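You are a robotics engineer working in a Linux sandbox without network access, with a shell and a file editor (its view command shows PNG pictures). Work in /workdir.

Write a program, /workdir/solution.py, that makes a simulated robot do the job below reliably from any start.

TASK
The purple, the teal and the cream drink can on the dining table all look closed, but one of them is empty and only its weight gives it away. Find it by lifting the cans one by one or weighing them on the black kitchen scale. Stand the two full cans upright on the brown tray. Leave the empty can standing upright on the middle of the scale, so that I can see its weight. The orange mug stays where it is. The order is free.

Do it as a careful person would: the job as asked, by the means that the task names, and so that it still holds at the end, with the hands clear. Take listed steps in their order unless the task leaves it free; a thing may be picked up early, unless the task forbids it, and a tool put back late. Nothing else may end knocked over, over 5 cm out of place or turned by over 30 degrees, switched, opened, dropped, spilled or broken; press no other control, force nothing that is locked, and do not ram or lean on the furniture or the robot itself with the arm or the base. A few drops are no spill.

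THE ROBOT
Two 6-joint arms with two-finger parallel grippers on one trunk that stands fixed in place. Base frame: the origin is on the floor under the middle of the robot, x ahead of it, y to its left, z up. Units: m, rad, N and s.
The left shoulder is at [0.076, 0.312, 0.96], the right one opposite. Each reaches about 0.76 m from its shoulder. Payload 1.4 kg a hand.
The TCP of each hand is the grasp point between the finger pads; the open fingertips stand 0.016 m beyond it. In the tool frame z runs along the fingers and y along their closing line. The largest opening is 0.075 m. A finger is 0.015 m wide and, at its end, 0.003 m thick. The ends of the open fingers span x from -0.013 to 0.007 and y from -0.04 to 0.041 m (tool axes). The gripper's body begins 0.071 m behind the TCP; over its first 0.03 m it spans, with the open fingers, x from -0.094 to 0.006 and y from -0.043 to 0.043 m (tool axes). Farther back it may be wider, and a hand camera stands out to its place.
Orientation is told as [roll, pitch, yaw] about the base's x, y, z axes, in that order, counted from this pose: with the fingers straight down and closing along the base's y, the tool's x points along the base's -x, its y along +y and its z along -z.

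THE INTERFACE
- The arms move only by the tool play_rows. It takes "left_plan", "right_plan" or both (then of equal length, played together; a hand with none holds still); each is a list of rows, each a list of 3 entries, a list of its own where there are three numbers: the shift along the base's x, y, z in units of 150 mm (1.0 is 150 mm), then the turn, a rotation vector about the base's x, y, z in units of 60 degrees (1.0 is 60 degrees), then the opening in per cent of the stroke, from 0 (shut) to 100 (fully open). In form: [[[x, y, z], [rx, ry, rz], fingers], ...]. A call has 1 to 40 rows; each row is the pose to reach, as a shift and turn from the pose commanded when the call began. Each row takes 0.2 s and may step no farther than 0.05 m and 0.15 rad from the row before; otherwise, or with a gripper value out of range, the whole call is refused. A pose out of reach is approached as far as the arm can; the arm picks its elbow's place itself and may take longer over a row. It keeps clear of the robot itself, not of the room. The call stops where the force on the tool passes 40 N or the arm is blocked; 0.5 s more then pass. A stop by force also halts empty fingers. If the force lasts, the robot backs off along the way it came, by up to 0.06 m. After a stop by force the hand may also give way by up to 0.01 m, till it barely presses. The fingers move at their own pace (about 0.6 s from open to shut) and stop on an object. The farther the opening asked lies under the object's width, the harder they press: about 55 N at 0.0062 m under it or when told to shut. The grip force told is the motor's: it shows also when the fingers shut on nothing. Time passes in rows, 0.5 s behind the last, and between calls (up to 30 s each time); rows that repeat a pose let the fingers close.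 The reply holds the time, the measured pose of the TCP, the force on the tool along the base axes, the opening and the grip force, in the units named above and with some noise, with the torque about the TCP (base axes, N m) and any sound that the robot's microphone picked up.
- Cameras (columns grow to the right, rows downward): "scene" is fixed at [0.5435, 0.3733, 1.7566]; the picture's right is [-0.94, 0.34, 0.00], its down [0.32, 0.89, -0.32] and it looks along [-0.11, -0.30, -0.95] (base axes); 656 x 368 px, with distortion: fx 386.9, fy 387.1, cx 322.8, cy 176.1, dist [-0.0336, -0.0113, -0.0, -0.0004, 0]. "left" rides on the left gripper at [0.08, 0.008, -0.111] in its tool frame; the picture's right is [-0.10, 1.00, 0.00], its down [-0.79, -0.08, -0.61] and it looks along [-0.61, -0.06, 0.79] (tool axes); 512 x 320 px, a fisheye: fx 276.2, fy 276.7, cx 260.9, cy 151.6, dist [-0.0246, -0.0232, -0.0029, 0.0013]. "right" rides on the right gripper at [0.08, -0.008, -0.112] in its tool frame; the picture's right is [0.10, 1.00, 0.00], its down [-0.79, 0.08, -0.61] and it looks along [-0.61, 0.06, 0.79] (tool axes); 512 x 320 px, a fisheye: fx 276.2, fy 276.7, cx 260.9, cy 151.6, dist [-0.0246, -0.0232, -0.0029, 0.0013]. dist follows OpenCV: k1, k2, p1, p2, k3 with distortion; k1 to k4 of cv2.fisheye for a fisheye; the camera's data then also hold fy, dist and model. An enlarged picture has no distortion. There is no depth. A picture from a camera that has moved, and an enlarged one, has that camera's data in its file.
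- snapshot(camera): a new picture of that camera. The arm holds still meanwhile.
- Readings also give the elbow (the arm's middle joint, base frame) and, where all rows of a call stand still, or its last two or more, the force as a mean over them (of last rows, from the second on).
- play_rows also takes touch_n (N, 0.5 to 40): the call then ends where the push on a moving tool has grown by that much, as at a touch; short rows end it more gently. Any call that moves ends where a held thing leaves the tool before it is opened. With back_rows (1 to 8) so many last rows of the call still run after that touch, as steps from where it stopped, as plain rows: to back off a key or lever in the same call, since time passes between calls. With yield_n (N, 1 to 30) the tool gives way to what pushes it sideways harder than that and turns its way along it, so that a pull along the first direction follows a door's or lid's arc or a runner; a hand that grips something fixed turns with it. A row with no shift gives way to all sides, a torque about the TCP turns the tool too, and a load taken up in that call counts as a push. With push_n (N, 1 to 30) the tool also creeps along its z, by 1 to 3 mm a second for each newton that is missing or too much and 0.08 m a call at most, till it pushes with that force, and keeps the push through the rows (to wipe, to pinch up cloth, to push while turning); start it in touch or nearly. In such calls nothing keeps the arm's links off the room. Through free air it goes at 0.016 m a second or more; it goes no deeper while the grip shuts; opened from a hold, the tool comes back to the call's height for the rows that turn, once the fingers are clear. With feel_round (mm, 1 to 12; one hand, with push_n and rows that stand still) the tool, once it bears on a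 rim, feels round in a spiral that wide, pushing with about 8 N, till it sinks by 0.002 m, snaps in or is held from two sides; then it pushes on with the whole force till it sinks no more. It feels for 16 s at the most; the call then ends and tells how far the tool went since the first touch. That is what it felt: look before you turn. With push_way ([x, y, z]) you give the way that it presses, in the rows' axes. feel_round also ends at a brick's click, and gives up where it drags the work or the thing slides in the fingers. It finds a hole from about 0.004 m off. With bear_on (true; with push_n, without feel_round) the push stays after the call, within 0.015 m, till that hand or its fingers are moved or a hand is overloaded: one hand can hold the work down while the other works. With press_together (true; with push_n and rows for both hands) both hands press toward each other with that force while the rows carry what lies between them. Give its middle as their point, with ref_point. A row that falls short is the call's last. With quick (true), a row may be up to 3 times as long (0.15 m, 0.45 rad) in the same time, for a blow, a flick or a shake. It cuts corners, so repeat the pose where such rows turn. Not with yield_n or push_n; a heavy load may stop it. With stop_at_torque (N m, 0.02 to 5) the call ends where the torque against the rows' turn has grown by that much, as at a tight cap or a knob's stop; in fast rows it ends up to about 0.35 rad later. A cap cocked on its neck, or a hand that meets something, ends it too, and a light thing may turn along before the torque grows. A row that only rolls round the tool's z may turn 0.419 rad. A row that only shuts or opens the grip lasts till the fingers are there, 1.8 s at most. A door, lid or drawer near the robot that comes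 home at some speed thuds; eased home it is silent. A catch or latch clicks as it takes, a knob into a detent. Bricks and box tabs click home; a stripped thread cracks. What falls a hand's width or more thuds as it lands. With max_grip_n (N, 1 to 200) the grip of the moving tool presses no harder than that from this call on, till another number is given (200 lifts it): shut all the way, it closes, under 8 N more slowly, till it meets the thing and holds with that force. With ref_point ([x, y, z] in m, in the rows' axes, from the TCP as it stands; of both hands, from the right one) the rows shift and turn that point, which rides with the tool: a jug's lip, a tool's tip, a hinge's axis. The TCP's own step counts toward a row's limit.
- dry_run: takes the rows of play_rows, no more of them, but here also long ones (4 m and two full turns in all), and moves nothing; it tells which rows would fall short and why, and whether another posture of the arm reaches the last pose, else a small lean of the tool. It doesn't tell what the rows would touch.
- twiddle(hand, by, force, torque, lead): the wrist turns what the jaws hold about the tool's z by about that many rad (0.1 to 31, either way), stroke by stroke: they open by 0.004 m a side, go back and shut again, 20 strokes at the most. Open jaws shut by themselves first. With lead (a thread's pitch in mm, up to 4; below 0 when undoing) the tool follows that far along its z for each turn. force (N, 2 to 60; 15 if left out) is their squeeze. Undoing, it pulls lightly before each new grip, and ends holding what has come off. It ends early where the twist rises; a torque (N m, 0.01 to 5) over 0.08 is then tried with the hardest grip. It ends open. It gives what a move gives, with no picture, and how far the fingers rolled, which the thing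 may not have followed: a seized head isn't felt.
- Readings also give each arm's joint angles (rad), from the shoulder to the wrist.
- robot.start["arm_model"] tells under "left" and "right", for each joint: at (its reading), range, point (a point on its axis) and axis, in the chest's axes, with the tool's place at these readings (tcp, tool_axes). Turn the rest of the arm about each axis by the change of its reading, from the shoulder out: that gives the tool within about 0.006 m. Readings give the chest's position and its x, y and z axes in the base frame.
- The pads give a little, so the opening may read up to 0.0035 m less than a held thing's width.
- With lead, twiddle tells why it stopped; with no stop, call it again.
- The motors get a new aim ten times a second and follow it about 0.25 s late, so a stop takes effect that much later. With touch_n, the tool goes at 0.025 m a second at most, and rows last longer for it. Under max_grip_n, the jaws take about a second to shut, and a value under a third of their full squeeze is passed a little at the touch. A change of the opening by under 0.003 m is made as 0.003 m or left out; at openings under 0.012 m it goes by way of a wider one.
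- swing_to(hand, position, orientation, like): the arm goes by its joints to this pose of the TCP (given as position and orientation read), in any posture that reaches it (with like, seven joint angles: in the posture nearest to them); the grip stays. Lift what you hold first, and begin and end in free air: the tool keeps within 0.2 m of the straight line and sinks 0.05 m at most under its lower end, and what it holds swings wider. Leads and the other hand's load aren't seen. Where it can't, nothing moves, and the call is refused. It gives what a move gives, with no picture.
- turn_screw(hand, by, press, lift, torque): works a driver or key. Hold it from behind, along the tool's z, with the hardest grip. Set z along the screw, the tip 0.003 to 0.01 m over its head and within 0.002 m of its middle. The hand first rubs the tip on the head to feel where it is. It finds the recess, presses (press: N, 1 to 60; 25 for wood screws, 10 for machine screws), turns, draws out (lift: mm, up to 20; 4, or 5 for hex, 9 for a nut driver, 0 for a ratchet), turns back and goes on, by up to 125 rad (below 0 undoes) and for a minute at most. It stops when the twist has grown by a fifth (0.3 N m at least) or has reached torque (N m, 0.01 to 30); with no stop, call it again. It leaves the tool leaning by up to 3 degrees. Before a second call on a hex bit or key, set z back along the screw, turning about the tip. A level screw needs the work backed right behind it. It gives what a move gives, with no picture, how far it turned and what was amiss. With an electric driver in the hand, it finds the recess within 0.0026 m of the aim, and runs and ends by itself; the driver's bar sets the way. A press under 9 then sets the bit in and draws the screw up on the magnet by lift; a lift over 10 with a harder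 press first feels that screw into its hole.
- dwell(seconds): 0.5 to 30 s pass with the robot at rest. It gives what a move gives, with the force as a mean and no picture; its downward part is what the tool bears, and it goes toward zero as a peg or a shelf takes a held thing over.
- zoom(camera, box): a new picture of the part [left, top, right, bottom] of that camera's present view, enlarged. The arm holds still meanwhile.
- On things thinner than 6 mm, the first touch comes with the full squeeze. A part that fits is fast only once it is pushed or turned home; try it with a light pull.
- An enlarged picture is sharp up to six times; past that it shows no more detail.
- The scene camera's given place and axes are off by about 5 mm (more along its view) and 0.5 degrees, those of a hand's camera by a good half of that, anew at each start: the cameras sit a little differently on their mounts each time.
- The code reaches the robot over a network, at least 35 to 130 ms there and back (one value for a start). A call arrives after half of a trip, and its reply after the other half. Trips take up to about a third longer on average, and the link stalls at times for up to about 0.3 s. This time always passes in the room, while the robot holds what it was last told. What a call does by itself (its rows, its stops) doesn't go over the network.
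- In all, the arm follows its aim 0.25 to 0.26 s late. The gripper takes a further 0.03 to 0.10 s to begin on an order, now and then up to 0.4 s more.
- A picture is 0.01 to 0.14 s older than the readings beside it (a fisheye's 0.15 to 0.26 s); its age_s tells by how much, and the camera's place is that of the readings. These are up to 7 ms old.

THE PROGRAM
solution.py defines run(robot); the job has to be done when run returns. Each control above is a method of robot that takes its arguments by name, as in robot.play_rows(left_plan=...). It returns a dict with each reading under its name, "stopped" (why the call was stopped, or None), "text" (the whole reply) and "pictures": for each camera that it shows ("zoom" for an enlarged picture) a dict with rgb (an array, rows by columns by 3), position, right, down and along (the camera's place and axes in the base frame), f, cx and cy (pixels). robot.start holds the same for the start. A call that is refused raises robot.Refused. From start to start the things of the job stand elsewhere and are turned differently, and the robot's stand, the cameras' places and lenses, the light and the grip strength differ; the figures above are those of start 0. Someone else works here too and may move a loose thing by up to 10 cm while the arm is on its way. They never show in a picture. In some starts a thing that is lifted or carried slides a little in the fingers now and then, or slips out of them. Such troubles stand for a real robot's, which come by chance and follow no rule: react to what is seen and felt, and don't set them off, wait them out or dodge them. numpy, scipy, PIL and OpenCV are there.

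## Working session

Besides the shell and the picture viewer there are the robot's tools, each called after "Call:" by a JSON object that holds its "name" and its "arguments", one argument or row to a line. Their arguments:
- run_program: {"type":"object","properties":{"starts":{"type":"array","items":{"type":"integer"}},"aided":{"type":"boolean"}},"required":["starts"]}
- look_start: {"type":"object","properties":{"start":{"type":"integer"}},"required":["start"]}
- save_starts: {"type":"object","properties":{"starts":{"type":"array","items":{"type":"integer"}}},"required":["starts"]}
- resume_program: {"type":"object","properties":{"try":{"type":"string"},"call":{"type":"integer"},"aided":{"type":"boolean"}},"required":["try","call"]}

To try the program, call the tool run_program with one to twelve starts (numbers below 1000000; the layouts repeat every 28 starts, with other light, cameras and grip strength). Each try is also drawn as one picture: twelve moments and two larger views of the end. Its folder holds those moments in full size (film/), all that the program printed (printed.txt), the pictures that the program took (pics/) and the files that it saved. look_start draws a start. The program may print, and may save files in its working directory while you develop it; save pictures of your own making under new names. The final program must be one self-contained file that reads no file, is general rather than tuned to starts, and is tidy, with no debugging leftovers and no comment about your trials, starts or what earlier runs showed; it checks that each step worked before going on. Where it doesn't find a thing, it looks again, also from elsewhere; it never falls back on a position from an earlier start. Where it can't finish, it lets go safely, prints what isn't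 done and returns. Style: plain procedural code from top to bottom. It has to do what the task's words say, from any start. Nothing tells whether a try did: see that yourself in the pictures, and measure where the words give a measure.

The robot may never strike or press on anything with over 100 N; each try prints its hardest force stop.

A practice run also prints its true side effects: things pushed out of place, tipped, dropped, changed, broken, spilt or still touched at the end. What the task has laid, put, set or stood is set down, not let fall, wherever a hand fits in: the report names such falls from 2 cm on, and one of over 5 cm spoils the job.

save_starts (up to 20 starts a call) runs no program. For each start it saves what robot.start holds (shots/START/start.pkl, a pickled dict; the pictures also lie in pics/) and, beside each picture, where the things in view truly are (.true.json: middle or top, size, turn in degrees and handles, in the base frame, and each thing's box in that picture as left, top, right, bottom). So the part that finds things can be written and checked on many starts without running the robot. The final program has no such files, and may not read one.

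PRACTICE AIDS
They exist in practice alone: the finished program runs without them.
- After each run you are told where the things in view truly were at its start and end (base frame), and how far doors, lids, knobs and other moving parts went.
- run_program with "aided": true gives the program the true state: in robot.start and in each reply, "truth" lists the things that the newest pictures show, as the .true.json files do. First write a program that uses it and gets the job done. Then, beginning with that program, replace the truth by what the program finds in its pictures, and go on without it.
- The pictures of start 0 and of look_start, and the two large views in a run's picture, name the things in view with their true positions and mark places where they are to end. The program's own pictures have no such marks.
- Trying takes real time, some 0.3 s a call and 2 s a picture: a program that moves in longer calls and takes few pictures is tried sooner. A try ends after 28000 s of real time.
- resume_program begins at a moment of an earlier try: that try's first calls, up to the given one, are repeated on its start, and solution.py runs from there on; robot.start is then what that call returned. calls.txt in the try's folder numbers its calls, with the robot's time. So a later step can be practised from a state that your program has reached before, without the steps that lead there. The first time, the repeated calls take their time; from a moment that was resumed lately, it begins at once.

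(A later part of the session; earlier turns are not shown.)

Call:
{"name": "run_program", "arguments": {
  "starts": [0,2,4,5,7,8,10,12,15,16,22,24],
  "aided": true
}}

```text
start 0: the program ran to its end; ended at 39 s after 31 calls; force stops 0; side effects: none; picture: runs/005_start0/film.png
truly, at the start (base frame, m): drink can middle [0.44, 0.163, 0.808], turned 156.0 degrees; amenity tray middle [0.648, 0.211, 0.758], turned 153.0 degrees; drink can middle [0.445, -0.126, 0.808], turned 49.0 degrees; empty can middle [0.383, 0.03, 0.808], turned -151.0 degrees; kitchen scale pan top [0.63, -0.081, 0.765], turned 180.0 degrees; kitchen scale tare button middle [0.575, 0.023, 0.766], slid to -0.0 (shut 0.0, open 0.002); kitchen scale middle [0.63, -0.063, 0.756], turned 180.0 degrees
truly, at the end (base frame, m): drink can middle [0.44, 0.163, 0.808], turned 156.0 degrees; amenity tray middle [0.648, 0.211, 0.758], turned 153.0 degrees; drink can middle [0.445, -0.126, 0.808], turned 49.0 degrees; empty can middle [0.383, 0.03, 0.808], turned -151.0 degrees; kitchen scale pan top [0.63, -0.081, 0.765], turned 180.0 degrees
truly, parts that move: kitchen scale tare button slides from 0 (shut) to 2 (open) mm: -0 at the start, -0 to -0 on the way, -0 at the end
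1 None []
     err [ 0.0017 -0.0009  0.0045] [-0.0272  0.0855  0.1006]
 t 14.5 [0.345, 0.0616, 0.9739] [-0.002, -0.833, -0.698] F [-1.2, 1.3, -3.9] T [-0.09, -0.11, 0.02] w 0.0749 0.1 None []
high t 15.9 [0.4084, -0.0856, 0.9904] [0.002, -1.08, -0.832] F [-3.9, 5.2, -1.1] T [0.08, 0.05, 0.0] w 0.0749 0.0 None []
     err [-0.0031  0.0033  0.0054] [-0.0956 -0.1598  0.325 ]
look t 17.1 [0.4142, -0.093, 0.9399] [0.0, -1.094, -0.832] F [0.5, -0.3, 1.1] T [0.06, 0.03, 0.02] w 0.0749 0.2 None []
     err [ 0.0027 -0.0041  0.0049] [-0.726  -0.6587  0.224 ]
 t 18.3 [0.4136, -0.0926, 0.9849] [-0.002, -1.073, -0.841] F [-0.8, -0.1, -2.6] T [-0.12, -0.04, 0.03] w 0.0749 0.2 None []
park t 22.1 [0.2188, 0.5178, 1.031] [-0.005, -0.314, 0.899] F [-2.0, -4.9, -4.6] T [0.08, -0.06, 0.07] w 0.0749 0.0 None []
     err [-0.0012 -0.0022  0.011 ] [ 0.4582 -0.7128 -0.1439]
high t 25.1 [0.3972, -0.1505, 0.9651] [0.007, -0.71, 0.419] F [-3.8, -1.6, -2.0] T [0.03, 0.08, 0.01] w 0.0749 0.1 None []
     err [-0.0022 -0.0039  0.0001] [ 0.1025  0.5123 -0.051 ]
look t 26.3 [0.4052, -0.1444, 0.9208] [0.007, -0.731, 0.426] F [-0.2, 0.5, 1.8] T [-0.02, 0.06, -0.02] w 0.0749 0.2 None []
     err [0.0058 0.0022 0.0058] [ 0.5945 -0.5845  0.3532]
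 t 27.5 [0.404, -0.1438, 0.9734] [0.005, -0.719, 0.431] F [3.5, 0.1, -0.3] T [0.0, 0.03, 0.07] w 0.0749 0.1 None []
high t 28.9 [0.3474, -0.0069, 0.9681] [-0.002, -0.712, 0.796] F [-3.9, -4.8, -2.6] T [0.05, -0.08, -0.03] w 0.0749 0.0 None []
     err [-0.0006 -0.0012  0.0031] [ 0.2589 -0.3752 -0.0813]
look t 30.1 [0.3511, -0.0037, 0.9203] [-0.002, -0.718, 0.794] F [0.0, 0.4, 2.7] T [-0.03, 0.11, -0.04] w 0.0749 0.1 None []
     err [0.0031 0.002  0.0053] [ 0.5041 -0.616  -0.1961]
 t 31.2 [0.3499, -0.007, 0.9707] [-0.002, -0.703, 0.794] F [-1.2, 0.2, -3.5] T [0.09, -0.1, -0.06] w 0.0749 0.0 None []
high t 32.6 [0.4069, 0.1211, 0.9887] [0.01, -1.056, 0.869] F [-3.1, -3.2, -0.3] T [-0.05, 0.09, -0.03] w 0.0749 0.1 None []
     err [-0.0014 -0.0033  0.005 ] [ 0.1088  0.276  -0.3341]
look t 33.9 [0.4118, 0.1295, 0.9401] [-0.01, -1.073, 0.895] F [-0.1, -0.8, 1.1] T [0.03, 0.03, 0.0] w 0.0749 0.0 None []
     err [0.0035 0.0051 0.0064] [ 0.5094 -0.7705  0.1553]
 t 35.0 [0.4098, 0.1274, 0.9854] [-0.01, -1.056, 0.897] F [0.0, -0.8, -3.7] T [0.13, -0.05, 0.02] w 0.0749 0.0 None []
park t 38.8 [0.2212, -0.5149, 1.0255] [0.01, -0.309, -0.896] F [0.8, 0.4, -0.7] T [0.07, 0.0, -0.07] w 0.0749 0.1 None []
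     err [0.0012 0.0051 0.0055] [-0.0627 -0.7488  0.401 ]

start 2: the program ran to its end; ended at 37 s after 31 calls; force stops 0; side effects: none; picture: runs/005_start2/film.png
truly, at the start (base frame, m): drink can middle [0.438, 0.14, 0.808], turned -50.0 degrees; amenity tray middle [0.685, 0.1, 0.758], turned 16.0 degrees; drink can middle [0.471, -0.103, 0.808], turned 12.0 degrees; empty can middle [0.422, 0.007, 0.808], turned 130.0 degrees; kitchen scale pan top [0.63, -0.181, 0.765], turned 180.0 degrees; kitchen scale tare button middle [0.575, -0.077, 0.766], slid to -0.0 (shut 0.0, open 0.002)
truly, at the end (base frame, m): drink can middle [0.438, 0.14, 0.808], turned -50.0 degrees; amenity tray middle [0.685, 0.1, 0.758], turned 16.0 degrees; drink can middle [0.471, -0.103, 0.808], turned 12.0 degrees; empty can middle [0.422, 0.007, 0.808], turned 130.0 degrees; kitchen scale pan top [0.63, -0.181, 0.765], turned 180.0 degrees
truly, parts that move: kitchen scale tare button slides from 0 (shut) to 2 (open) mm: -0 at the start, -0 to -0 on the way, -0 at the end
None []
     err [ 0.0005 -0.0015  0.007 ] [-0.5795 -0.9319  0.0946]
 t 13.6 [0.3822, 0.0394, 0.9813] [0.005, -0.923, -0.686] F [-0.3, -1.2, -2.5] T [-0.05, -0.02, 0.01] w 0.0749 0.1 None []
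high t 14.8 [0.4362, -0.0658, 0.9768] [0.0, -0.883, -0.778] F [-6.4, 7.3, -1.6] T [-0.06, -0.09, 0.0] w 0.0749 0.0 None []
     err [0.0009 0.0022 0.0063] [-0.7168 -0.7292 -0.1392]
look t 16.1 [0.4357, -0.0701, 0.9268] [0.002, -0.863, -0.783] F [-1.0, 2.0, 2.5] T [0.02, 0.05, -0.06] w 0.0749 0.1 None []
     err [ 0.0004 -0.0021  0.0063] [ 0.1396  0.0355 -0.3385]
 t 17.1 [0.4356, -0.0705, 0.969] [0.003, -0.838, -0.784] F [0.8, 0.1, -3.8] T [-0.04, -0.02, -0.08] w 0.0749 0.0 None []
park t 20.7 [0.2176, 0.5178, 1.0291] [-0.003, -0.319, 0.902] F [-3.2, -3.4, -4.4] T [0.02, -0.08, -0.03] w 0.0749 0.1 None []
     err [-0.0024 -0.0022  0.0091] [ 0.7518 -0.8042  0.0622]
high t 23.7 [0.4231, -0.1301, 0.9625] [0.003, -0.586, 0.44] F [-5.7, -3.5, -3.5] T [-0.01, -0.02, -0.1] w 0.0749 0.1 None []
     err [-0.0028 -0.0055 -0.0025] [ 0.0545  0.2187 -0.3039]
look t 24.9 [0.43, -0.1218, 0.9222] [0.002, -0.6, 0.45] F [0.5, 0.4, 2.2] T [-0.02, 0.04, -0.05] w 0.0749 0.0 None []
     err [0.0041 0.0028 0.0072] [ 0.3579 -0.5248  0.238 ]
 t 25.9 [0.431, -0.1218, 0.9706] [0.002, -0.58, 0.452] F [0.2, -0.7, -1.8] T [0.03, -0.05, -0.01] w 0.0749 0.1 None []
high t 27.1 [0.384, -0.0228, 0.974] [0.001, -0.677, 0.707] F [2.0, 4.0, 2.6] T [-0.07, 0.08, -0.1] w 0.0749 0.1 None []
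     err [0.0001 0.0025 0.009 ] [ 0.4758 -0.4897  0.2436]
look t 28.3 [0.3837, -0.0241, 0.9172] [0.002, -0.677, 0.705] F [-2.8, -1.8, 1.0] T [0.04, -0.01, 0.01] w 0.0749 0.1 None []
     err [-0.0002  0.0012  0.0022] [ 0.5095 -0.4611  0.1646]
 t 29.3 [0.3834, -0.026, 0.9677] [0.002, -0.654, 0.705] F [-1.9, -0.3, -2.1] T [0.07, -0.09, -0.07] w 0.0749 0.0 None []
high t 30.7 [0.4028, 0.0968, 0.9858] [0.007, -1.019, 0.848] F [-4.1, -6.9, -0.6] T [-0.03, 0.09, 0.01] w 0.0749 0.0 None []
     err [-0.0026 -0.0053  0.0053] [ 0.483  -0.1399 -0.4069]
look t 31.8 [0.4094, 0.107, 0.9358] [-0.002, -1.025, 0.86] F [-0.6, -0.5, 1.6] T [-0.03, 0.07, -0.01] w 0.0749 0.1 None []
     err [0.004  0.0049 0.0053] [ 0.5673 -0.5672 -0.1576]
 t 32.9 [0.4089, 0.1062, 0.982] [-0.002, -1.006, 0.862] F [-0.4, -1.5, -2.7] T [0.1, -0.03, 0.0] w 0.0749 0.1 None []
park t 36.6 [0.2187, -0.5168, 1.0282] [0.007, -0.316, -0.895] F [-1.8, 5.3, -4.1] T [0.0, -0.04, -0.06] w 0.0749 0.1 None []
     err [-0.0013  0.0032  0.0082] [-0.4783 -0.8704  0.4081]

start 4: the program ran to its end; ended at 38 s after 31 calls; force stops 0; side effects: none; picture: runs/005_start4/film.png
truly, at the start (base frame, m): drink can middle [0.312, 0.199, 0.808], turned -51.0 degrees; amenity tray middle [0.649, 0.163, 0.758], turned 170.0 degrees; drink can middle [0.32, -0.05, 0.808], turned -89.0 degrees; empty can middle [0.415, 0.027, 0.808], turned -66.0 degrees; kitchen scale pan top [0.58, -0.081, 0.765], turned 180.0 degrees; kitchen scale tare button middle [0.525, 0.023, 0.766], slid to -0.0 (shut 0.0, open 0.002); kitchen scale middle [0.58, -0.063, 0.756], turned 180.0 degrees
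truly, at the end (base frame, m): drink can middle [0.312, 0.199, 0.808], turned -51.0 degrees; amenity tray middle [0.649, 0.163, 0.758], turned 170.0 degrees; drink can middle [0.32, -0.05, 0.808], turned -89.0 degrees; empty can middle [0.415, 0.027, 0.808], turned -66.0 degrees; kitchen scale pan top [0.58, -0.081, 0.765], turned 180.0 degrees
truly, parts that move: kitchen scale tare button slides from 0 (shut) to 2 (open) mm: -0 at the start, -0 to -0 on the way, -0 at the end
w 0.075 0.0 None []
     err [ 0.0039 -0.0038  0.0048] [-0.4951 -0.6436 -0.0252]
 t 13.7 [0.3789, 0.0538, 0.9775] [0.0, -0.899, -0.658] F [-0.6, -0.4, -3.0] T [-0.06, -0.09, 0.04] w 0.075 0.1 None []
high t 15.0 [0.2889, -0.0092, 0.9694] [0.0, -0.579, -0.937] F [1.6, 0.3, -0.7] T [-0.04, -0.02, -0.07] w 0.075 0.1 None []
     err [-0.0013  0.0007  0.0044] [-0.72   -0.532  -0.2932]
look t 16.2 [0.2909, -0.0138, 0.9182] [0.0, -0.567, -0.939] F [-0.6, 1.3, 2.2] T [0.05, 0.01, 0.0] w 0.075 0.1 None []
     err [ 0.0007 -0.0039  0.0032] [-0.1672 -0.1233 -0.4078]
 t 17.2 [0.2914, -0.0136, 0.9666] [0.0, -0.543, -0.939] F [1.2, -0.3, -4.2] T [-0.07, -0.05, -0.04] w 0.075 0.2 None []
park t 20.9 [0.2188, 0.518, 1.0273] [-0.002, -0.314, 0.895] F [-1.2, -2.6, -2.8] T [0.02, -0.01, -0.05] w 0.075 0.1 None []
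     err [-0.0012 -0.002   0.0073] [ 0.559  -0.5856 -0.3211]
high t 24.5 [0.2876, -0.0877, 0.9637] [0.0, -0.581, 0.756] F [-4.7, -3.9, -4.4] T [0.01, -0.06, -0.1] w 0.075 0.0 None []
     err [ 0.0036 -0.003  -0.0013] [-0.0765  0.0803 -0.5611]
look t 25.7 [0.2886, -0.0811, 0.9219] [-0.002, -0.598, 0.771] F [0.6, -0.1, 2.0] T [-0.07, 0.04, -0.05] w 0.075 0.0 None []
     err [0.0046 0.0036 0.0069] [ 0.5314 -0.6868  0.2345]
 t 26.7 [0.286, -0.0821, 0.9758] [-0.002, -0.581, 0.777] F [0.5, -2.1, -3.9] T [0.06, -0.1, 0.03] w 0.075 0.1 None []
high t 28.1 [0.3745, -0.006, 0.9843] [0.017, -1.018, 0.737] F [-2.9, -0.6, 2.5] T [-0.02, 0.09, -0.05] w 0.075 0.0 None []
     err [-0.0037  0.0009  0.0042] [ 0.9084 -0.2272  0.4035]
look t 29.3 [0.3785, -0.006, 0.9306] [0.002, -1.012, 0.743] F [1.5, 1.8, 2.1] T [0.03, -0.01, -0.02] w 0.075 0.0 None []
     err [0.0003 0.0009 0.0005] [ 0.3408 -0.2802  0.0187]
 t 30.3 [0.3768, -0.0078, 0.979] [0.0, -0.997, 0.743] F [-0.4, -0.9, -1.9] T [0.11, -0.06, 0.05] w 0.075 0.1 None []
high t 31.9 [0.2935, 0.1502, 0.9827] [-0.007, -0.949, 1.098] F [-3.9, -8.5, -0.9] T [0.02, 0.03, -0.02] w 0.075 0.0 None []
     err [ 0.004  -0.0042  0.0075] [ 0.706  -0.6238 -0.6191]
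look t 33.1 [0.2915, 0.1594, 0.9306] [-0.007, -0.93, 1.11] F [0.3, -1.8, 2.4] T [-0.06, 0.01, -0.02] w 0.075 0.0 None []
     err [0.002  0.005  0.0054] [-0.265  -0.1349  0.0707]
 t 34.1 [0.2908, 0.1565, 0.9757] [-0.007, -0.913, 1.11] F [-0.2, -0.3, -3.2] T [0.07, -0.08, -0.02] w 0.075 0.0 None []
park t 38.3 [0.2176, -0.5155, 1.0297] [0.012, -0.311, -0.89] F [-2.7, 3.9, -5.4] T [0.04, -0.11, 0.05] w 0.075 0.0 None []
     err [-0.0024  0.0045  0.0097] [-0.0816 -0.9058  0.7797]

start 5: the program ran to its end; ended at 38 s after 31 calls; force stops 0; side effects: none; picture: runs/005_start5/film.png
truly, at the start (base frame, m): drink can middle [0.402, 0.131, 0.808], turned -35.0 degrees; amenity tray middle [0.642, 0.162, 0.758], turned 155.0 degrees; drink can middle [0.312, -0.202, 0.808], turned 126.0 degrees; empty can middle [0.331, -0.078, 0.808], turned -146.0 degrees; kitchen scale pan top [0.58, -0.131, 0.765], turned 180.0 degrees; kitchen scale tare button middle [0.525, -0.027, 0.766], slid to -0.0 (shut 0.0, open 0.002); kitchen scale middle [0.58, -0.113, 0.756], turned 180.0 degrees
truly, at the end (base frame, m): drink can middle [0.402, 0.131, 0.808], turned -35.0 degrees; amenity tray middle [0.642, 0.162, 0.758], turned 155.0 degrees; drink can middle [0.312, -0.202, 0.808], turned 126.0 degrees; empty can middle [0.331, -0.078, 0.808], turned -146.0 degrees; kitchen scale pan top [0.58, -0.131, 0.765], turned 180.0 degrees
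truly, parts that move: kitchen scale tare button slides from 0 (shut) to 2 (open) mm: -0 at the start, -0 to -0 on the way, -0 at the end
err [ 0.0032 -0.0034  0.0058] [-0.5737 -0.4126  0.1603]
 t 14.1 [0.3041, -0.0384, 0.9844] [0.0, -0.96, -0.948] F [1.3, 0.5, -2.6] T [-0.08, -0.07, 0.0] w 0.0751 0.0 None []
high t 15.2 [0.2895, -0.1567, 0.9862] [0.0, -0.997, -1.107] F [-3.2, 7.0, -1.1] T [-0.06, -0.05, 0.04] w 0.0751 0.1 None []
     err [-0.0001  0.0006  0.0076] [-0.7255 -0.3635 -0.0827]
look t 16.4 [0.29, -0.1604, 0.9334] [-0.003, -0.991, -1.103] F [-0.3, 1.1, 1.9] T [0.07, 0.04, -0.02] w 0.0751 0.1 None []
     err [ 0.0004 -0.0031  0.0048] [-0.4604 -0.1257  0.0031]
 t 17.4 [0.2912, -0.1592, 0.9783] [-0.003, -0.971, -1.103] F [1.0, -0.3, -2.6] T [-0.11, -0.09, 0.01] w 0.0751 0.0 None []
park t 21.6 [0.2185, 0.5194, 1.0282] [-0.005, -0.316, 0.895] F [-2.6, -5.6, -4.5] T [0.06, -0.08, 0.04] w 0.0751 0.0 None []
     err [-0.0015 -0.0006  0.0082] [ 0.5464 -0.7851 -0.3733]
high t 24.4 [0.2658, -0.221, 0.9689] [0.009, -0.501, 0.368] F [-0.6, -0.7, -0.6] T [0.05, -0.01, 0.02] w 0.0751 0.1 None []
     err [ 0.0004 -0.0009  0.0039] [ 0.5739 -0.2272  0.0804]
look t 25.5 [0.2678, -0.2193, 0.9141] [0.003, -0.496, 0.372] F [0.9, -0.6, 2.1] T [0.0, 0.08, 0.04] w 0.0751 0.1 None []
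     err [ 0.0024  0.0008 -0.0009] [ 0.1891 -0.0687  0.1452]
 t 26.6 [0.2661, -0.2203, 0.9674] [0.004, -0.482, 0.374] F [0.5, -0.3, -2.7] T [0.03, -0.08, 0.02] w 0.0751 0.2 None []
high t 27.9 [0.2926, -0.1109, 0.9678] [-0.005, -0.578, 0.682] F [-4.9, -3.3, -3.8] T [0.03, -0.11, -0.08] w 0.0751 0.0 None []
     err [ 0.0003 -0.0012  0.0028] [ 0.0226 -0.4081 -0.404 ]
look t 29.1 [0.2946, -0.1067, 0.9215] [-0.005, -0.583, 0.688] F [0.7, 0.5, 2.8] T [-0.05, 0.04, -0.06] w 0.0751 0.1 None []
     err [0.0023 0.003  0.0065] [ 0.2059 -0.6292 -0.0609]
 t 30.1 [0.2929, -0.1092, 0.9732] [-0.007, -0.565, 0.691] F [0.1, 0.6, -3.6] T [0.05, -0.09, -0.01] w 0.0751 0.1 None []
high t 31.7 [0.3693, 0.0868, 0.9856] [0.002, -1.023, 0.895] F [-3.7, -6.3, -0.7] T [-0.04, 0.05, 0.0] w 0.0751 0.0 None []
     err [-0.0016 -0.005   0.0045] [ 0.1681 -0.0575 -0.1904]
look t 32.9 [0.3741, 0.0965, 0.9371] [0.002, -1.035, 0.897] F [0.8, -0.1, 1.6] T [-0.01, 0.02, -0.03] w 0.0751 0.1 None []
     err [0.0032 0.0047 0.006 ] [ 0.7057 -0.486  -0.0755]
 t 34.0 [0.3719, 0.0929, 0.9825] [0.001, -1.016, 0.899] F [-1.7, -1.0, 0.0] T [-0.02, 0.03, -0.07] w 0.0751 0.0 None []
park t 37.9 [0.2194, -0.5149, 1.0266] [0.011, -0.316, -0.893] F [-0.7, 4.6, -3.6] T [-0.1, -0.01, 0.05] w 0.0751 0.1 None []
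     err [-0.0006  0.0051  0.0066] [-0.3411 -1.0415  0.5921]

start 7: the program ran to its end; ended at 32 s after 27 calls; force stops 0; side effects: none; picture: runs/005_start7/film.png
truly, at the start (base frame, m): drink can middle [0.455, 0.067, 0.808], turned -42.0 degrees; amenity tray middle [0.751, 0.093, 0.758], turned -157.0 degrees; drink can middle [0.441, -0.196, 0.808], turned 139.0 degrees; empty can middle [0.465, -0.046, 0.808], turned -18.0 degrees; kitchen scale pan top [0.63, -0.181, 0.765], turned 180.0 degrees; kitchen scale tare button middle [0.575, -0.077, 0.766], slid to -0.0 (shut 0.0, open 0.002); kitchen scale middle [0.63, -0.163, 0.756], turned 180.0 degrees
truly, at the end (base frame, m): drink can middle [0.455, 0.067, 0.808], turned -42.0 degrees; amenity tray middle [0.751, 0.093, 0.758], turned -157.0 degrees; drink can middle [0.504, -0.213, 0.808], turned 143.0 degrees; empty can middle [0.465, -0.046, 0.808], turned -18.0 degrees; kitchen scale pan top [0.63, -0.181, 0.765], turned 180.0 degrees
truly, parts that move: kitchen scale tare button slides from 0 (shut) to 2 (open) mm: -0 at the start, -0 to -0 on the way, -0 at the end
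] w 0.075 0.1 None []
     err [ 0.0019 -0.0057  0.0055] [-0.6244 -0.4517 -0.3754]
 t 9.9 [0.4133, 0.0879, 0.9695] [-0.003, -0.691, -0.543] F [-0.9, 1.3, -2.2] T [-0.07, -0.1, -0.02] w 0.075 0.1 None []
high t 11.1 [0.4274, -0.011, 0.9739] [0.002, -0.534, -0.705] F [-7.3, 6.4, -2.5] T [-0.04, -0.06, -0.03] w 0.075 0.1 None []
     err [0.0004 0.0025 0.0089] [-0.5411 -0.7874  0.1719]
look t 12.2 [0.428, -0.015, 0.92] [0.002, -0.518, -0.71] F [0.8, 1.4, 1.1] T [0.01, 0.04, -0.04] w 0.075 0.2 None []
     err [ 0.001  -0.0015  0.005 ] [ 0.0538 -0.0902 -0.1153]
 t 13.2 [0.4267, -0.016, 0.9702] [0.002, -0.504, -0.715] F [-4.0, 3.3, -2.9] T [-0.04, -0.08, -0.01] w 0.075 0.2 None []
park t 16.6 [0.2226, 0.5186, 1.0211] [0.0, -0.309, 0.905] F [-3.0, -5.1, -4.5] T [0.09, -0.08, -0.03] w 0.075 0.0 None []
     err [ 0.0026 -0.0014  0.0011] [ 0.4047 -0.3195  0.2865]
high t 19.4 [0.3883, -0.2151, 0.9638] [0.012, -0.609, 0.253] F [-5.3, -2.2, -2.5] T [0.0, 0.12, -0.02] w 0.075 0.0 None []
     err [-0.0045 -0.0059 -0.0012] [ 0.5214  0.2327 -0.3782]
look t 20.5 [0.397, -0.2065, 0.9209] [0.003, -0.628, 0.276] F [-0.1, -0.6, 3.2] T [0.03, 0.05, -0.01] w 0.075 0.1 None []
     err [0.0042 0.0027 0.0059] [ 0.4021 -0.9237  0.6456]
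 t 21.6 [0.3963, -0.2065, 0.9708] [0.003, -0.611, 0.276] F [-1.6, -0.7, -1.8] T [0.08, -0.08, 0.04] w 0.075 0.1 None []
high t 22.9 [0.4227, -0.0748, 0.973] [-0.011, -0.511, 0.557] F [-6.7, -5.0, -3.0] T [0.09, -0.08, 0.03] w 0.075 0.2 None []
     err [ 0.0001 -0.0022  0.008 ] [-0.1039 -0.8745 -0.4855]
look t 24.1 [0.4258, -0.0711, 0.9196] [-0.005, -0.504, 0.559] F [-2.5, -2.2, 0.8] T [-0.06, 0.0, -0.01] w 0.075 0.1 None []
     err [0.0032 0.0015 0.0046] [-0.0614 -0.3753 -0.2037]
 t 25.1 [0.4242, -0.0721, 0.9645] [-0.005, -0.477, 0.558] F [-3.3, -1.9, -3.6] T [0.04, -0.09, 0.0] w 0.075 0.1 None []
high t 26.3 [0.4152, 0.032, 0.9744] [0.004, -0.695, 0.751] F [-5.2, -4.3, -2.8] T [-0.02, -0.05, 0.02] w 0.075 0.1 None []
     err [-0.0032 -0.001   0.0094] [ 0.4163 -0.188   0.2797]
look t 27.4 [0.4208, 0.0365, 0.9217] [0.003, -0.707, 0.749] F [0.8, -0.2, 1.2] T [-0.05, 0.04, 0.01] w 0.075 0.0 None []
     err [0.0024 0.0035 0.0067] [ 0.8514 -0.7225  0.1293]
 t 28.5 [0.42, 0.0359, 0.9646] [0.004, -0.682, 0.75] F [-0.3, -1.7, -3.5] T [0.07, -0.06, 0.02] w 0.075 0.1 None []
park t 32.1 [0.2228, -0.5175, 1.0288] [0.002, -0.319, -0.892] F [-1.1, 0.7, -2.1] T [0.02, -0.07, 0.06] w 0.075 0.1 None []
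     err [0.0028 0.0025 0.0088] [-0.7818 -0.7653  0.4933]

start 8: the program ran to its end; ended at 39 s after 31 calls; force stops 0; side effects: none; picture: runs/005_start8/film.png
truly, at the start (base frame, m): drink can middle [0.337, 0.153, 0.808], turned 161.0 degrees; amenity tray middle [0.547, 0.137, 0.758], turned 1.0 degrees; drink can middle [0.352, -0.206, 0.808], turned 106.0 degrees; empty can middle [0.407, -0.071, 0.808], turned -8.0 degrees; kitchen scale pan top [0.58, -0.181, 0.765], turned 180.0 degrees; kitchen scale tare button middle [0.525, -0.077, 0.766], slid to -0.0 (shut 0.0, open 0.002); kitchen scale middle [0.58, -0.163, 0.756], turned 180.0 degrees
truly, at the end (base frame, m): drink can middle [0.337, 0.153, 0.808], turned 161.0 degrees; amenity tray middle [0.547, 0.137, 0.758], turned 1.0 degrees; drink can middle [0.352, -0.206, 0.808], turned 106.0 degrees; empty can middle [0.407, -0.071, 0.808], turned -8.0 degrees; kitchen scale pan top [0.58, -0.181, 0.765], turned 180.0 degrees
truly, parts that move: kitchen scale tare button slides from 0 (shut) to 2 (open) mm: -0 at the start, -0 to -0 on the way, -0 at the end
ne []
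     err [-0.0008 -0.0009  0.0038] [-0.1224 -0.2437 -0.3481]
 t 13.7 [0.3708, -0.0332, 0.9651] [0.004, -0.571, -0.829] F [4.1, -3.3, -0.7] T [0.03, -0.02, 0.04] w 0.075 0.1 None []
high t 15.4 [0.3262, -0.1617, 0.9751] [-0.005, -0.761, -1.045] F [2.1, -2.2, 1.4] T [0.1, 0.02, 0.04] w 0.075 0.1 None []
     err [-0.0008  0.001   0.0101] [-0.7447 -0.1898 -0.0585]
look t 16.7 [0.3297, -0.1634, 0.9182] [0.0, -0.756, -1.046] F [-0.4, -2.0, 1.5] T [-0.01, 0.01, 0.1] w 0.075 0.1 None []
     err [ 0.0027 -0.0007  0.0032] [-0.3924 -0.2268  0.0804]
 t 17.8 [0.3281, -0.1635, 0.9577] [0.002, -0.723, -1.049] F [2.0, -2.4, -1.5] T [-0.09, -0.01, -0.07] w 0.075 0.1 None []
park t 21.9 [0.2219, 0.517, 1.0339] [-0.007, -0.325, 0.899] F [-3.4, -4.5, -5.6] T [0.02, -0.1, 0.03] w 0.075 0.1 None []
     err [ 0.0019 -0.003   0.0139] [ 0.8842 -1.1898 -0.1806]
high t 24.6 [0.3044, -0.2201, 0.967] [0.014, -0.494, 0.295] F [-1.9, -1.3, -0.7] T [0.03, 0.04, -0.05] w 0.075 0.0 None []
     err [-0.      0.0012  0.002 ] [ 0.7404  0.0013 -0.563 ]
look t 25.8 [0.306, -0.2197, 0.9168] [-0.002, -0.492, 0.316] F [-1.4, -0.2, 1.7] T [0.02, 0.03, -0.02] w 0.075 0.0 None []
     err [0.0016 0.0016 0.0018] [-0.0636 -0.1313  0.2071]
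 t 26.8 [0.3056, -0.2203, 0.9705] [-0.002, -0.475, 0.318] F [-0.4, -0.8, -3.4] T [0.08, -0.03, 0.0] w 0.075 0.1 None []
high t 28.6 [0.3666, -0.1021, 0.9931] [-0.006, -1.093, 0.576] F [-0.8, -2.8, 0.5] T [-0.02, 0.03, -0.03] w 0.075 0.0 None []
     err [ 0.0013 -0.0036  0.0078] [ 0.2713 -0.7065 -0.7244]
look t 29.8 [0.3646, -0.0956, 0.9362] [-0.002, -1.088, 0.594] F [-1.3, 0.5, 3.4] T [-0.06, 0.07, -0.05] w 0.075 0.0 None []
     err [-0.0007  0.0029  0.0009] [ 0.2071 -0.4067  0.5099]
 t 30.8 [0.3629, -0.0966, 0.9868] [-0.002, -1.07, 0.595] F [-0.4, -3.0, -3.3] T [0.07, -0.1, 0.05] w 0.075 0.2 None []
high t 32.4 [0.3111, 0.1082, 0.9759] [-0.002, -0.875, 1.016] F [-3.2, -5.9, -2.1] T [0.09, -0.01, 0.0] w 0.075 0.0 None []
     err [ 0.0002 -0.0021  0.0063] [ 1.0764 -0.7501 -0.4297]
look t 33.5 [0.3108, 0.112, 0.923] [0.0, -0.845, 1.026] F [-0.1, -1.0, 1.4] T [-0.06, 0.02, -0.04] w 0.075 0.2 None []
     err [-0.0001  0.0017  0.0034] [-0.3494  0.2127  0.2304]
 t 34.6 [0.3118, 0.1109, 0.9703] [0.0, -0.827, 1.026] F [-0.9, -0.9, -2.8] T [0.1, -0.04, -0.05] w 0.075 0.1 None []
park t 38.6 [0.2192, -0.5162, 1.0264] [0.005, -0.314, -0.889] F [-1.7, 5.1, -3.7] T [-0.03, -0.07, -0.03] w 0.075 0.0 None []
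     err [-0.0008  0.0038  0.0064] [-0.4547 -0.715   0.7168]

start 10: the program ran to its end; ended at 38 s after 31 calls; force stops 0; side effects: none; picture: runs/005_start10/film.png
truly, at the start (base frame, m): drink can middle [0.324, 0.116, 0.808], turned 172.0 degrees; amenity tray middle [0.689, 0.103, 0.758], turned 177.0 degrees; drink can middle [0.35, -0.14, 0.808], turned 115.0 degrees; empty can middle [0.309, -0.005, 0.808], turned -168.0 degrees; kitchen scale pan top [0.58, -0.131, 0.765], turned 180.0 degrees; kitchen scale tare button middle [0.525, -0.027, 0.766], slid to -0.0 (shut 0.0, open 0.002); kitchen scale middle [0.58, -0.113, 0.756], turned 180.0 degrees
truly, at the end (base frame, m): drink can middle [0.324, 0.116, 0.808], turned 172.0 degrees; amenity tray middle [0.689, 0.103, 0.758], turned 177.0 degrees; drink can middle [0.35, -0.14, 0.808], turned 115.0 degrees; empty can middle [0.309, -0.005, 0.808], turned -168.0 degrees; kitchen scale pan top [0.58, -0.131, 0.765], turned 180.0 degrees
truly, parts that move: kitchen scale tare button slides from 0 (shut) to 2 (open) mm: -0 at the start, -0 to -0 on the way, -0 at the end
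75 0.0 None []
     err [-0.0001 -0.0016  0.0004] [0.2324 0.0849 0.146 ]
 t 14.1 [0.2755, 0.0357, 0.9678] [0.003, -0.766, -0.887] F [-0.8, 1.4, -3.4] T [-0.09, -0.04, 0.01] w 0.075 0.1 None []
high t 15.5 [0.3214, -0.0999, 0.9738] [0.0, -0.587, -0.991] F [-4.3, 9.5, -3.1] T [-0.07, -0.06, 0.0] w 0.075 0.0 None []
     err [-0.0011 -0.0016  0.0088] [-0.9945 -0.6534 -0.1686]
look t 16.7 [0.3238, -0.1017, 0.9176] [-0.002, -0.571, -0.988] F [-1.5, 2.8, 0.5] T [-0.05, -0.01, -0.04] w 0.075 0.1 None []
     err [ 0.0013 -0.0034  0.0026] [-0.2812 -0.0697 -0.0584]
 t 17.7 [0.3259, -0.097, 0.9616] [0.0, -0.538, -0.986] F [-3.9, 4.0, -4.3] T [-0.06, -0.06, 0.05] w 0.075 0.0 None []
park t 21.5 [0.2197, 0.5163, 1.0266] [-0.007, -0.323, 0.892] F [-2.7, -4.9, -4.6] T [0.04, -0.04, 0.01] w 0.075 0.1 None []
     err [-0.0003 -0.0037  0.0066] [ 0.7905 -1.1214 -0.5813]
high t 24.7 [0.3093, -0.1674, 0.966] [0.012, -0.796, 0.492] F [0.5, -2.1, 1.2] T [-0.02, 0.16, 0.0] w 0.075 0.1 None []
     err [ 0.0031 -0.0032  0.001 ] [ 0.783  -0.4263 -0.2089]
look t 25.9 [0.306, -0.1627, 0.9151] [-0.01, -0.78, 0.518] F [0.2, -0.9, 1.9] T [-0.01, 0.05, -0.02] w 0.075 0.0 None []
     err [-0.0002  0.0015  0.0001] [-0.437  -0.0522  0.3891]
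 t 26.9 [0.3061, -0.1635, 0.9698] [-0.009, -0.77, 0.518] F [0.7, -1.5, -3.3] T [0.07, -0.15, 0.07] w 0.075 0.0 None []
high t 28.3 [0.2765, -0.0432, 0.9662] [-0.003, -0.623, 0.866] F [-2.3, -3.1, -3.6] T [0.04, -0.09, 0.02] w 0.075 0.2 None []
     err [-0.0002  0.      0.0012] [ 0.4605 -0.574  -0.3146]
look t 29.5 [0.2782, -0.0416, 0.9212] [0.0, -0.614, 0.869] F [-0.5, -0.3, 2.0] T [-0.05, 0.03, -0.08] w 0.075 0.0 None []
     err [0.0015 0.0016 0.0062] [ 0.1579 -0.1334 -0.0433]
 t 30.5 [0.2773, -0.0426, 0.972] [0.0, -0.599, 0.871] F [-0.3, -0.6, -3.7] T [0.08, -0.1, -0.06] w 0.075 0.0 None []
high t 31.7 [0.2966, 0.0699, 0.9695] [0.003, -0.759, 1.002] F [-1.5, -3.6, 0.6] T [-0.11, 0.11, -0.09] w 0.075 0.1 None []
     err [-0.0006 -0.0039  0.0045] [-0.1203  0.2242 -0.0713]
look t 33.0 [0.3006, 0.078, 0.9213] [0.002, -0.778, 1.004] F [-0.2, -0.8, 1.1] T [-0.07, 0.01, -0.04] w 0.075 0.2 None []
     err [0.0034 0.0042 0.0063] [ 0.7755 -0.3955  0.0046]
 t 34.1 [0.3004, 0.0759, 0.9706] [0.002, -0.761, 1.002] F [-1.3, -2.4, -3.2] T [0.13, -0.11, -0.02] w 0.075 0.1 None []
park t 38.1 [0.2195, -0.5175, 1.0236] [0.002, -0.323, -0.881] F [-1.5, 2.1, -1.0] T [0.01, -0.04, 0.06] w 0.075 0.1 None []
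     err [-0.0005  0.0025  0.0036] [-0.9558 -0.9137  1.1237]

start 12: the program ran to its end; ended at 37 s after 31 calls; force stops 0; side effects: none; picture: runs/005_start12/film.png
truly, at the start (base frame, m): drink can middle [0.383, 0.151, 0.808], turned -104.0 degrees; amenity tray middle [0.608, 0.191, 0.758], turned 15.0 degrees; drink can middle [0.356, -0.04, 0.808], turned -118.0 degrees; empty can middle [0.4, 0.057, 0.808], turned 180.0 degrees; kitchen scale pan top [0.58, -0.081, 0.765], turned 180.0 degrees; kitchen scale tare button middle [0.525, 0.023, 0.766], slid to -0.0 (shut 0.0, open 0.002); kitchen scale middle [0.58, -0.063, 0.756], turned 180.0 degrees
truly, at the end (base frame, m): drink can middle [0.383, 0.151, 0.808], turned -104.0 degrees; amenity tray middle [0.608, 0.191, 0.758], turned 15.0 degrees; drink can middle [0.356, -0.04, 0.808], turned -118.0 degrees; empty can middle [0.4, 0.057, 0.808], turned 180.0 degrees; kitchen scale pan top [0.58, -0.081, 0.765], turned 180.0 degrees
truly, parts that move: kitchen scale tare button slides from 0 (shut) to 2 (open) mm: -0 at the start, -0 to -0 on the way, -0 at the end
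01] w 0.075 0.0 None []
     err [ 0.0029 -0.0046  0.0055] [-0.443  -0.8218 -0.2481]
 t 13.7 [0.3609, 0.0834, 0.9705] [0.002, -0.777, -0.627] F [0.1, 1.6, -3.8] T [-0.05, -0.12, -0.03] w 0.075 0.2 None []
high t 14.9 [0.3246, -0.0036, 0.9793] [-0.002, -0.895, -0.845] F [-0.3, 0.3, 2.2] T [0.04, 0.07, 0.05] w 0.075 0.1 None []
     err [ 0.0014 -0.0013  0.0078] [-0.6798 -0.5012  0.4537]
look t 16.0 [0.3222, -0.0033, 0.9242] [-0.004, -0.888, -0.852] F [-0.5, -1.4, 2.3] T [0.05, 0.03, 0.06] w 0.075 0.0 None []
     err [-0.001  -0.001   0.0027] [-0.4273 -0.1801 -0.0357]
 t 17.0 [0.3226, -0.0012, 0.9735] [-0.004, -0.873, -0.852] F [-1.0, 1.1, -3.0] T [-0.08, -0.07, 0.08] w 0.075 0.1 None []
park t 20.8 [0.2224, 0.516, 1.0268] [-0.007, -0.307, 0.885] F [-3.1, -5.5, -5.1] T [0.1, -0.03, 0.04] w 0.075 0.0 None []
     err [ 0.0024 -0.004   0.0068] [ 0.0721 -0.5497 -0.9793]
high t 24.2 [0.3207, -0.0793, 0.9655] [0.005, -0.571, 0.712] F [-4.2, -3.4, -2.8] T [0.01, -0.07, -0.07] w 0.075 0.0 None []
     err [ 0.0023 -0.0063  0.0005] [-0.1046  0.4864 -0.345 ]
look t 25.4 [0.3201, -0.0701, 0.9216] [-0.002, -0.6, 0.737] F [0.2, -0.9, 1.4] T [-0.04, 0.08, 0.0] w 0.075 0.0 None []
     err [0.0017 0.0029 0.0066] [ 0.7455 -0.978   0.8679]
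 t 26.4 [0.3184, -0.0694, 0.9721] [-0.002, -0.583, 0.739] F [-1.6, -1.1, -3.5] T [0.07, -0.01, 0.03] w 0.075 0.0 None []
high t 27.6 [0.3638, 0.0181, 0.9697] [0.0, -0.804, 0.807] F [-3.2, -4.7, -1.5] T [-0.02, 0.03, 0.01] w 0.075 0.1 None []
     err [-0.0017 -0.0027  0.003 ] [-0.275   0.2627 -0.1595]
look t 28.7 [0.3684, 0.0255, 0.9232] [0.0, -0.829, 0.809] F [0.2, -1.0, 2.0] T [-0.06, 0.03, 0.03] w 0.075 0.1 None []
     err [0.0029 0.0047 0.0065] [ 0.7616 -0.7259 -0.0449]
 t 29.7 [0.3659, 0.0244, 0.972] [0.0, -0.81, 0.812] F [-0.4, -0.1, -3.5] T [0.09, -0.1, 0.05] w 0.075 0.1 None []
high t 30.9 [0.355, 0.109, 0.9905] [0.002, -1.051, 0.937] F [-2.4, -4.2, 0.9] T [-0.05, 0.08, -0.01] w 0.075 0.0 None []
     err [ 0.0011 -0.0013  0.008 ] [ 0.5337 -0.3163 -0.605 ]
look t 32.0 [0.3543, 0.1101, 0.9349] [0.012, -1.047, 0.942] F [-1.0, -2.2, 1.5] T [0.01, 0.04, -0.05] w 0.075 0.0 None []
     err [ 0.0004 -0.0002  0.0024] [0.5175 0.0531 0.1765]
 t 33.1 [0.3549, 0.1087, 0.9828] [0.012, -1.03, 0.941] F [-1.2, -0.2, -3.9] T [0.07, -0.08, -0.1] w 0.075 0.1 None []
park t 37.0 [0.2202, -0.5147, 1.0269] [0.005, -0.316, -0.892] F [-3.3, 3.8, -4.1] T [-0.02, -0.12, 0.04] w 0.075 0.1 None []
     err [0.0002 0.0053 0.0069] [-0.5453 -0.7859  0.5452]

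start 15: the program ran to its end; ended at 33 s after 27 calls; force stops 0; side effects: none; picture: runs/005_start15/film.png
truly, at the start (base frame, m): drink can middle [0.434, 0.252, 0.808], turned -102.0 degrees; amenity tray middle [0.656, 0.182, 0.758], turned 178.0 degrees; drink can middle [0.427, -0.092, 0.808], turned -53.0 degrees; empty can middle [0.445, 0.109, 0.808], turned -12.0 degrees; kitchen scale pan top [0.58, -0.081, 0.765], turned 180.0 degrees; kitchen scale tare button middle [0.525, 0.023, 0.766], slid to -0.0 (shut 0.0, open 0.002); kitchen scale middle [0.58, -0.063, 0.756], turned 180.0 degrees
truly, at the end (base frame, m): drink can middle [0.489, 0.187, 0.808], turned -97.0 degrees; amenity tray middle [0.656, 0.182, 0.758], turned 178.0 degrees; drink can middle [0.427, -0.092, 0.808], turned -53.0 degrees; empty can middle [0.445, 0.109, 0.808], turned -12.0 degrees; kitchen scale pan top [0.58, -0.081, 0.765], turned 180.0 degrees
truly, parts that move: kitchen scale tare button slides from 0 (shut) to 2 (open) mm: -0 at the start, -0 to -0 on the way, -0 at the end
1 None []
     err [ 0.0058 -0.0015  0.0085] [-0.0922 -0.6901 -0.5933]
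 t 9.4 [0.389, 0.2549, 0.9747] [0.006, -0.52, -0.136] F [0.0, 1.1, -2.1] T [-0.03, -0.09, -0.06] w 0.0749 0.1 None []
high t 10.8 [0.404, 0.1319, 0.974] [0.002, -0.733, -0.452] F [0.5, 0.6, 2.3] T [0.0, 0.06, -0.01] w 0.0749 0.2 None []
     err [0.0038 0.0007 0.009 ] [-0.3587 -0.9256  0.5644]
look t 12.0 [0.4019, 0.1306, 0.9157] [-0.002, -0.719, -0.462] F [-0.3, -0.1, 1.5] T [0.01, 0.0, 0.07] w 0.0749 0.0 None []
     err [ 0.0017 -0.0006  0.0007] [-0.1605 -0.1288 -0.1598]
 t 13.0 [0.3996, 0.1306, 0.9653] [-0.002, -0.7, -0.466] F [0.1, 1.2, -2.2] T [-0.07, -0.1, 0.02] w 0.0749 0.1 None []
high t 14.6 [0.3887, -0.0535, 0.9721] [-0.002, -0.843, -0.811] F [-5.1, 5.0, -2.6] T [-0.03, 0.05, -0.08] w 0.0749 0.1 None []
     err [-0.0041  0.002   0.0031] [-0.0192  0.0866  0.3341]
look t 15.7 [0.3952, -0.0589, 0.9269] [0.002, -0.864, -0.817] F [-0.6, -0.8, 1.8] T [0.03, 0.03, 0.04] w 0.0749 0.2 None []
     err [ 0.0024 -0.0034  0.0079] [-0.7932 -0.8468  0.1623]
 t 16.7 [0.3978, -0.0579, 0.9751] [0.002, -0.841, -0.819] F [0.1, -1.7, -1.5] T [-0.05, -0.06, 0.11] w 0.0749 0.0 None []
park t 20.3 [0.2196, 0.5212, 1.0263] [-0.009, -0.318, 0.894] F [0.0, -1.5, -0.7] T [0.01, -0.09, -0.02] w 0.0749 0.1 None []
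     err [-0.0004  0.0012  0.0063] [ 0.4994 -1.0274 -0.5006]
high t 23.5 [0.3829, -0.1219, 0.9607] [0.007, -0.567, 0.506] F [-0.5, -0.3, 0.5] T [-0.09, 0.07, -0.05] w 0.0749 0.1 None []
     err [-0.0006 -0.0052 -0.0043] [ 0.1781  0.3732 -0.3349]
look t 24.6 [0.3845, -0.1127, 0.9215] [0.0, -0.59, 0.525] F [0.5, -0.5, 1.8] T [0.02, 0.09, 0.01] w 0.0749 0.0 None []
     err [0.001  0.004  0.0065] [ 0.5366 -0.9365  0.5375]
 t 25.7 [0.3834, -0.115, 0.9745] [0.0, -0.576, 0.523] F [0.1, 0.0, -3.0] T [0.03, -0.04, -0.03] w 0.0749 0.1 None []
high t 27.2 [0.4103, 0.0729, 0.9713] [0.005, -0.796, 0.805] F [-3.3, -3.6, -0.9] T [-0.07, 0.11, -0.03] w 0.0749 0.1 None []
     err [-0.0004  0.0003  0.0054] [ 0.0429  0.2355 -0.4033]
look t 28.4 [0.4143, 0.0768, 0.9212] [-0.007, -0.817, 0.827] F [-0.6, 0.5, 3.7] T [-0.08, 0.07, -0.02] w 0.0749 0.1 None []
     err [0.0036 0.0042 0.0053] [ 0.5958 -0.9332  0.3624]
 t 29.4 [0.4125, 0.0725, 0.965] [-0.007, -0.796, 0.827] F [2.7, 3.0, -1.7] T [0.05, -0.06, -0.03] w 0.0749 0.0 None []
park t 33.0 [0.221, -0.5184, 1.0294] [0.009, -0.318, -0.899] F [-1.4, 2.4, -3.1] T [-0.06, -0.06, -0.04] w 0.0749 0.2 None []
     err [0.001  0.0016 0.0094] [-0.502  -1.0261  0.2141]

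start 16: the program ran to its end; ended at 40 s after 31 calls; force stops 0; side effects: none; picture: runs/005_start16/film.png
truly, at the start (base frame, m): drink can middle [0.334, 0.085, 0.808], turned -34.0 degrees; amenity tray middle [0.608, 0.11, 0.758], turned -7.0 degrees; drink can middle [0.307, -0.111, 0.808], turned -97.0 degrees; empty can middle [0.425, -0.081, 0.808], turned 13.0 degrees; kitchen scale pan top [0.58, -0.181, 0.765], turned 180.0 degrees; kitchen scale tare button middle [0.525, -0.077, 0.766], slid to -0.0 (shut 0.0, open 0.002); kitchen scale middle [0.58, -0.163, 0.756], turned 180.0 degrees
truly, at the end (base frame, m): drink can middle [0.334, 0.085, 0.808], turned -34.0 degrees; amenity tray middle [0.608, 0.11, 0.758], turned -7.0 degrees; drink can middle [0.307, -0.111, 0.808], turned -97.0 degrees; empty can middle [0.425, -0.081, 0.808], turned 13.0 degrees; kitchen scale pan top [0.58, -0.181, 0.765], turned 180.0 degrees
truly, parts that move: kitchen scale tare button slides from 0 (shut) to 2 (open) mm: -0 at the start, -0 to -0 on the way, -0 at the end
, 0.03] w 0.075 0.0 None []
     err [ 0.0031 -0.0035  0.0062] [-0.5101 -0.4891  0.0483]
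 t 15.1 [0.3936, -0.0481, 0.982] [0.0, -0.958, -0.808] F [0.0, 1.2, -3.2] T [-0.1, -0.11, 0.01] w 0.075 0.1 None []
high t 16.3 [0.2826, -0.0695, 0.9795] [0.0, -0.936, -1.028] F [3.8, -4.0, 1.1] T [0.1, 0.05, -0.12] w 0.075 0.1 None []
     err [ 0.0014 -0.0014  0.0046] [-0.3588 -0.216   0.0952]
look t 17.5 [0.2795, -0.0663, 0.9306] [0.0, -0.937, -1.032] F [1.4, -0.6, 1.8] T [0.05, 0.04, 0.06] w 0.075 0.0 None []
     err [-0.0017  0.0018  0.0057] [-0.4084 -0.2448 -0.134 ]
 t 18.7 [0.28, -0.0661, 0.9804] [0.0, -0.922, -1.033] F [0.9, -0.1, -2.7] T [-0.12, 0.0, 0.03] w 0.075 0.0 None []
park t 22.7 [0.2196, 0.518, 1.0245] [-0.009, -0.314, 0.888] F [0.0, -1.6, -2.9] T [0.02, -0.08, -0.04] w 0.075 0.1 None []
     err [-0.0004 -0.002   0.0045] [ 0.3175 -0.8856 -0.8434]
high t 26.2 [0.2658, -0.1468, 0.9626] [0.01, -0.49, 0.648] F [-4.8, -2.8, -2.9] T [0.0, 0.05, -0.06] w 0.075 0.0 None []
     err [-0.0015 -0.0054 -0.0024] [ 0.274   0.4739 -0.0243]
look t 27.4 [0.2713, -0.1388, 0.9207] [-0.002, -0.51, 0.662] F [1.4, -0.6, 1.6] T [-0.02, 0.02, 0.12] w 0.075 0.0 None []
     err [0.004  0.0026 0.0057] [ 0.4918 -0.8012  0.4521]
 t 28.7 [0.2699, -0.1397, 0.974] [0.0, -0.498, 0.663] F [-0.6, -0.7, -2.6] T [0.05, -0.04, 0.02] w 0.075 0.1 None []
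high t 29.9 [0.3777, -0.1065, 0.9681] [-0.006, -0.656, 0.55] F [-5.7, -1.8, -2.9] T [-0.02, 0.07, -0.02] w 0.075 0.0 None []
     err [-0.0044  0.0002  0.0031] [-0.2261 -0.1525  0.3393]
look t 31.1 [0.3865, -0.1039, 0.9209] [-0.003, -0.668, 0.538] F [0.2, 0.6, 1.6] T [-0.06, 0.07, 0.0] w 0.075 0.1 None []
     err [0.0044 0.0028 0.0059] [ 0.2434 -0.6709 -0.2443]
 t 32.2 [0.3846, -0.1041, 0.9707] [-0.003, -0.651, 0.539] F [-0.5, -0.1, -3.8] T [-0.01, -0.1, 0.07] w 0.075 0.0 None []
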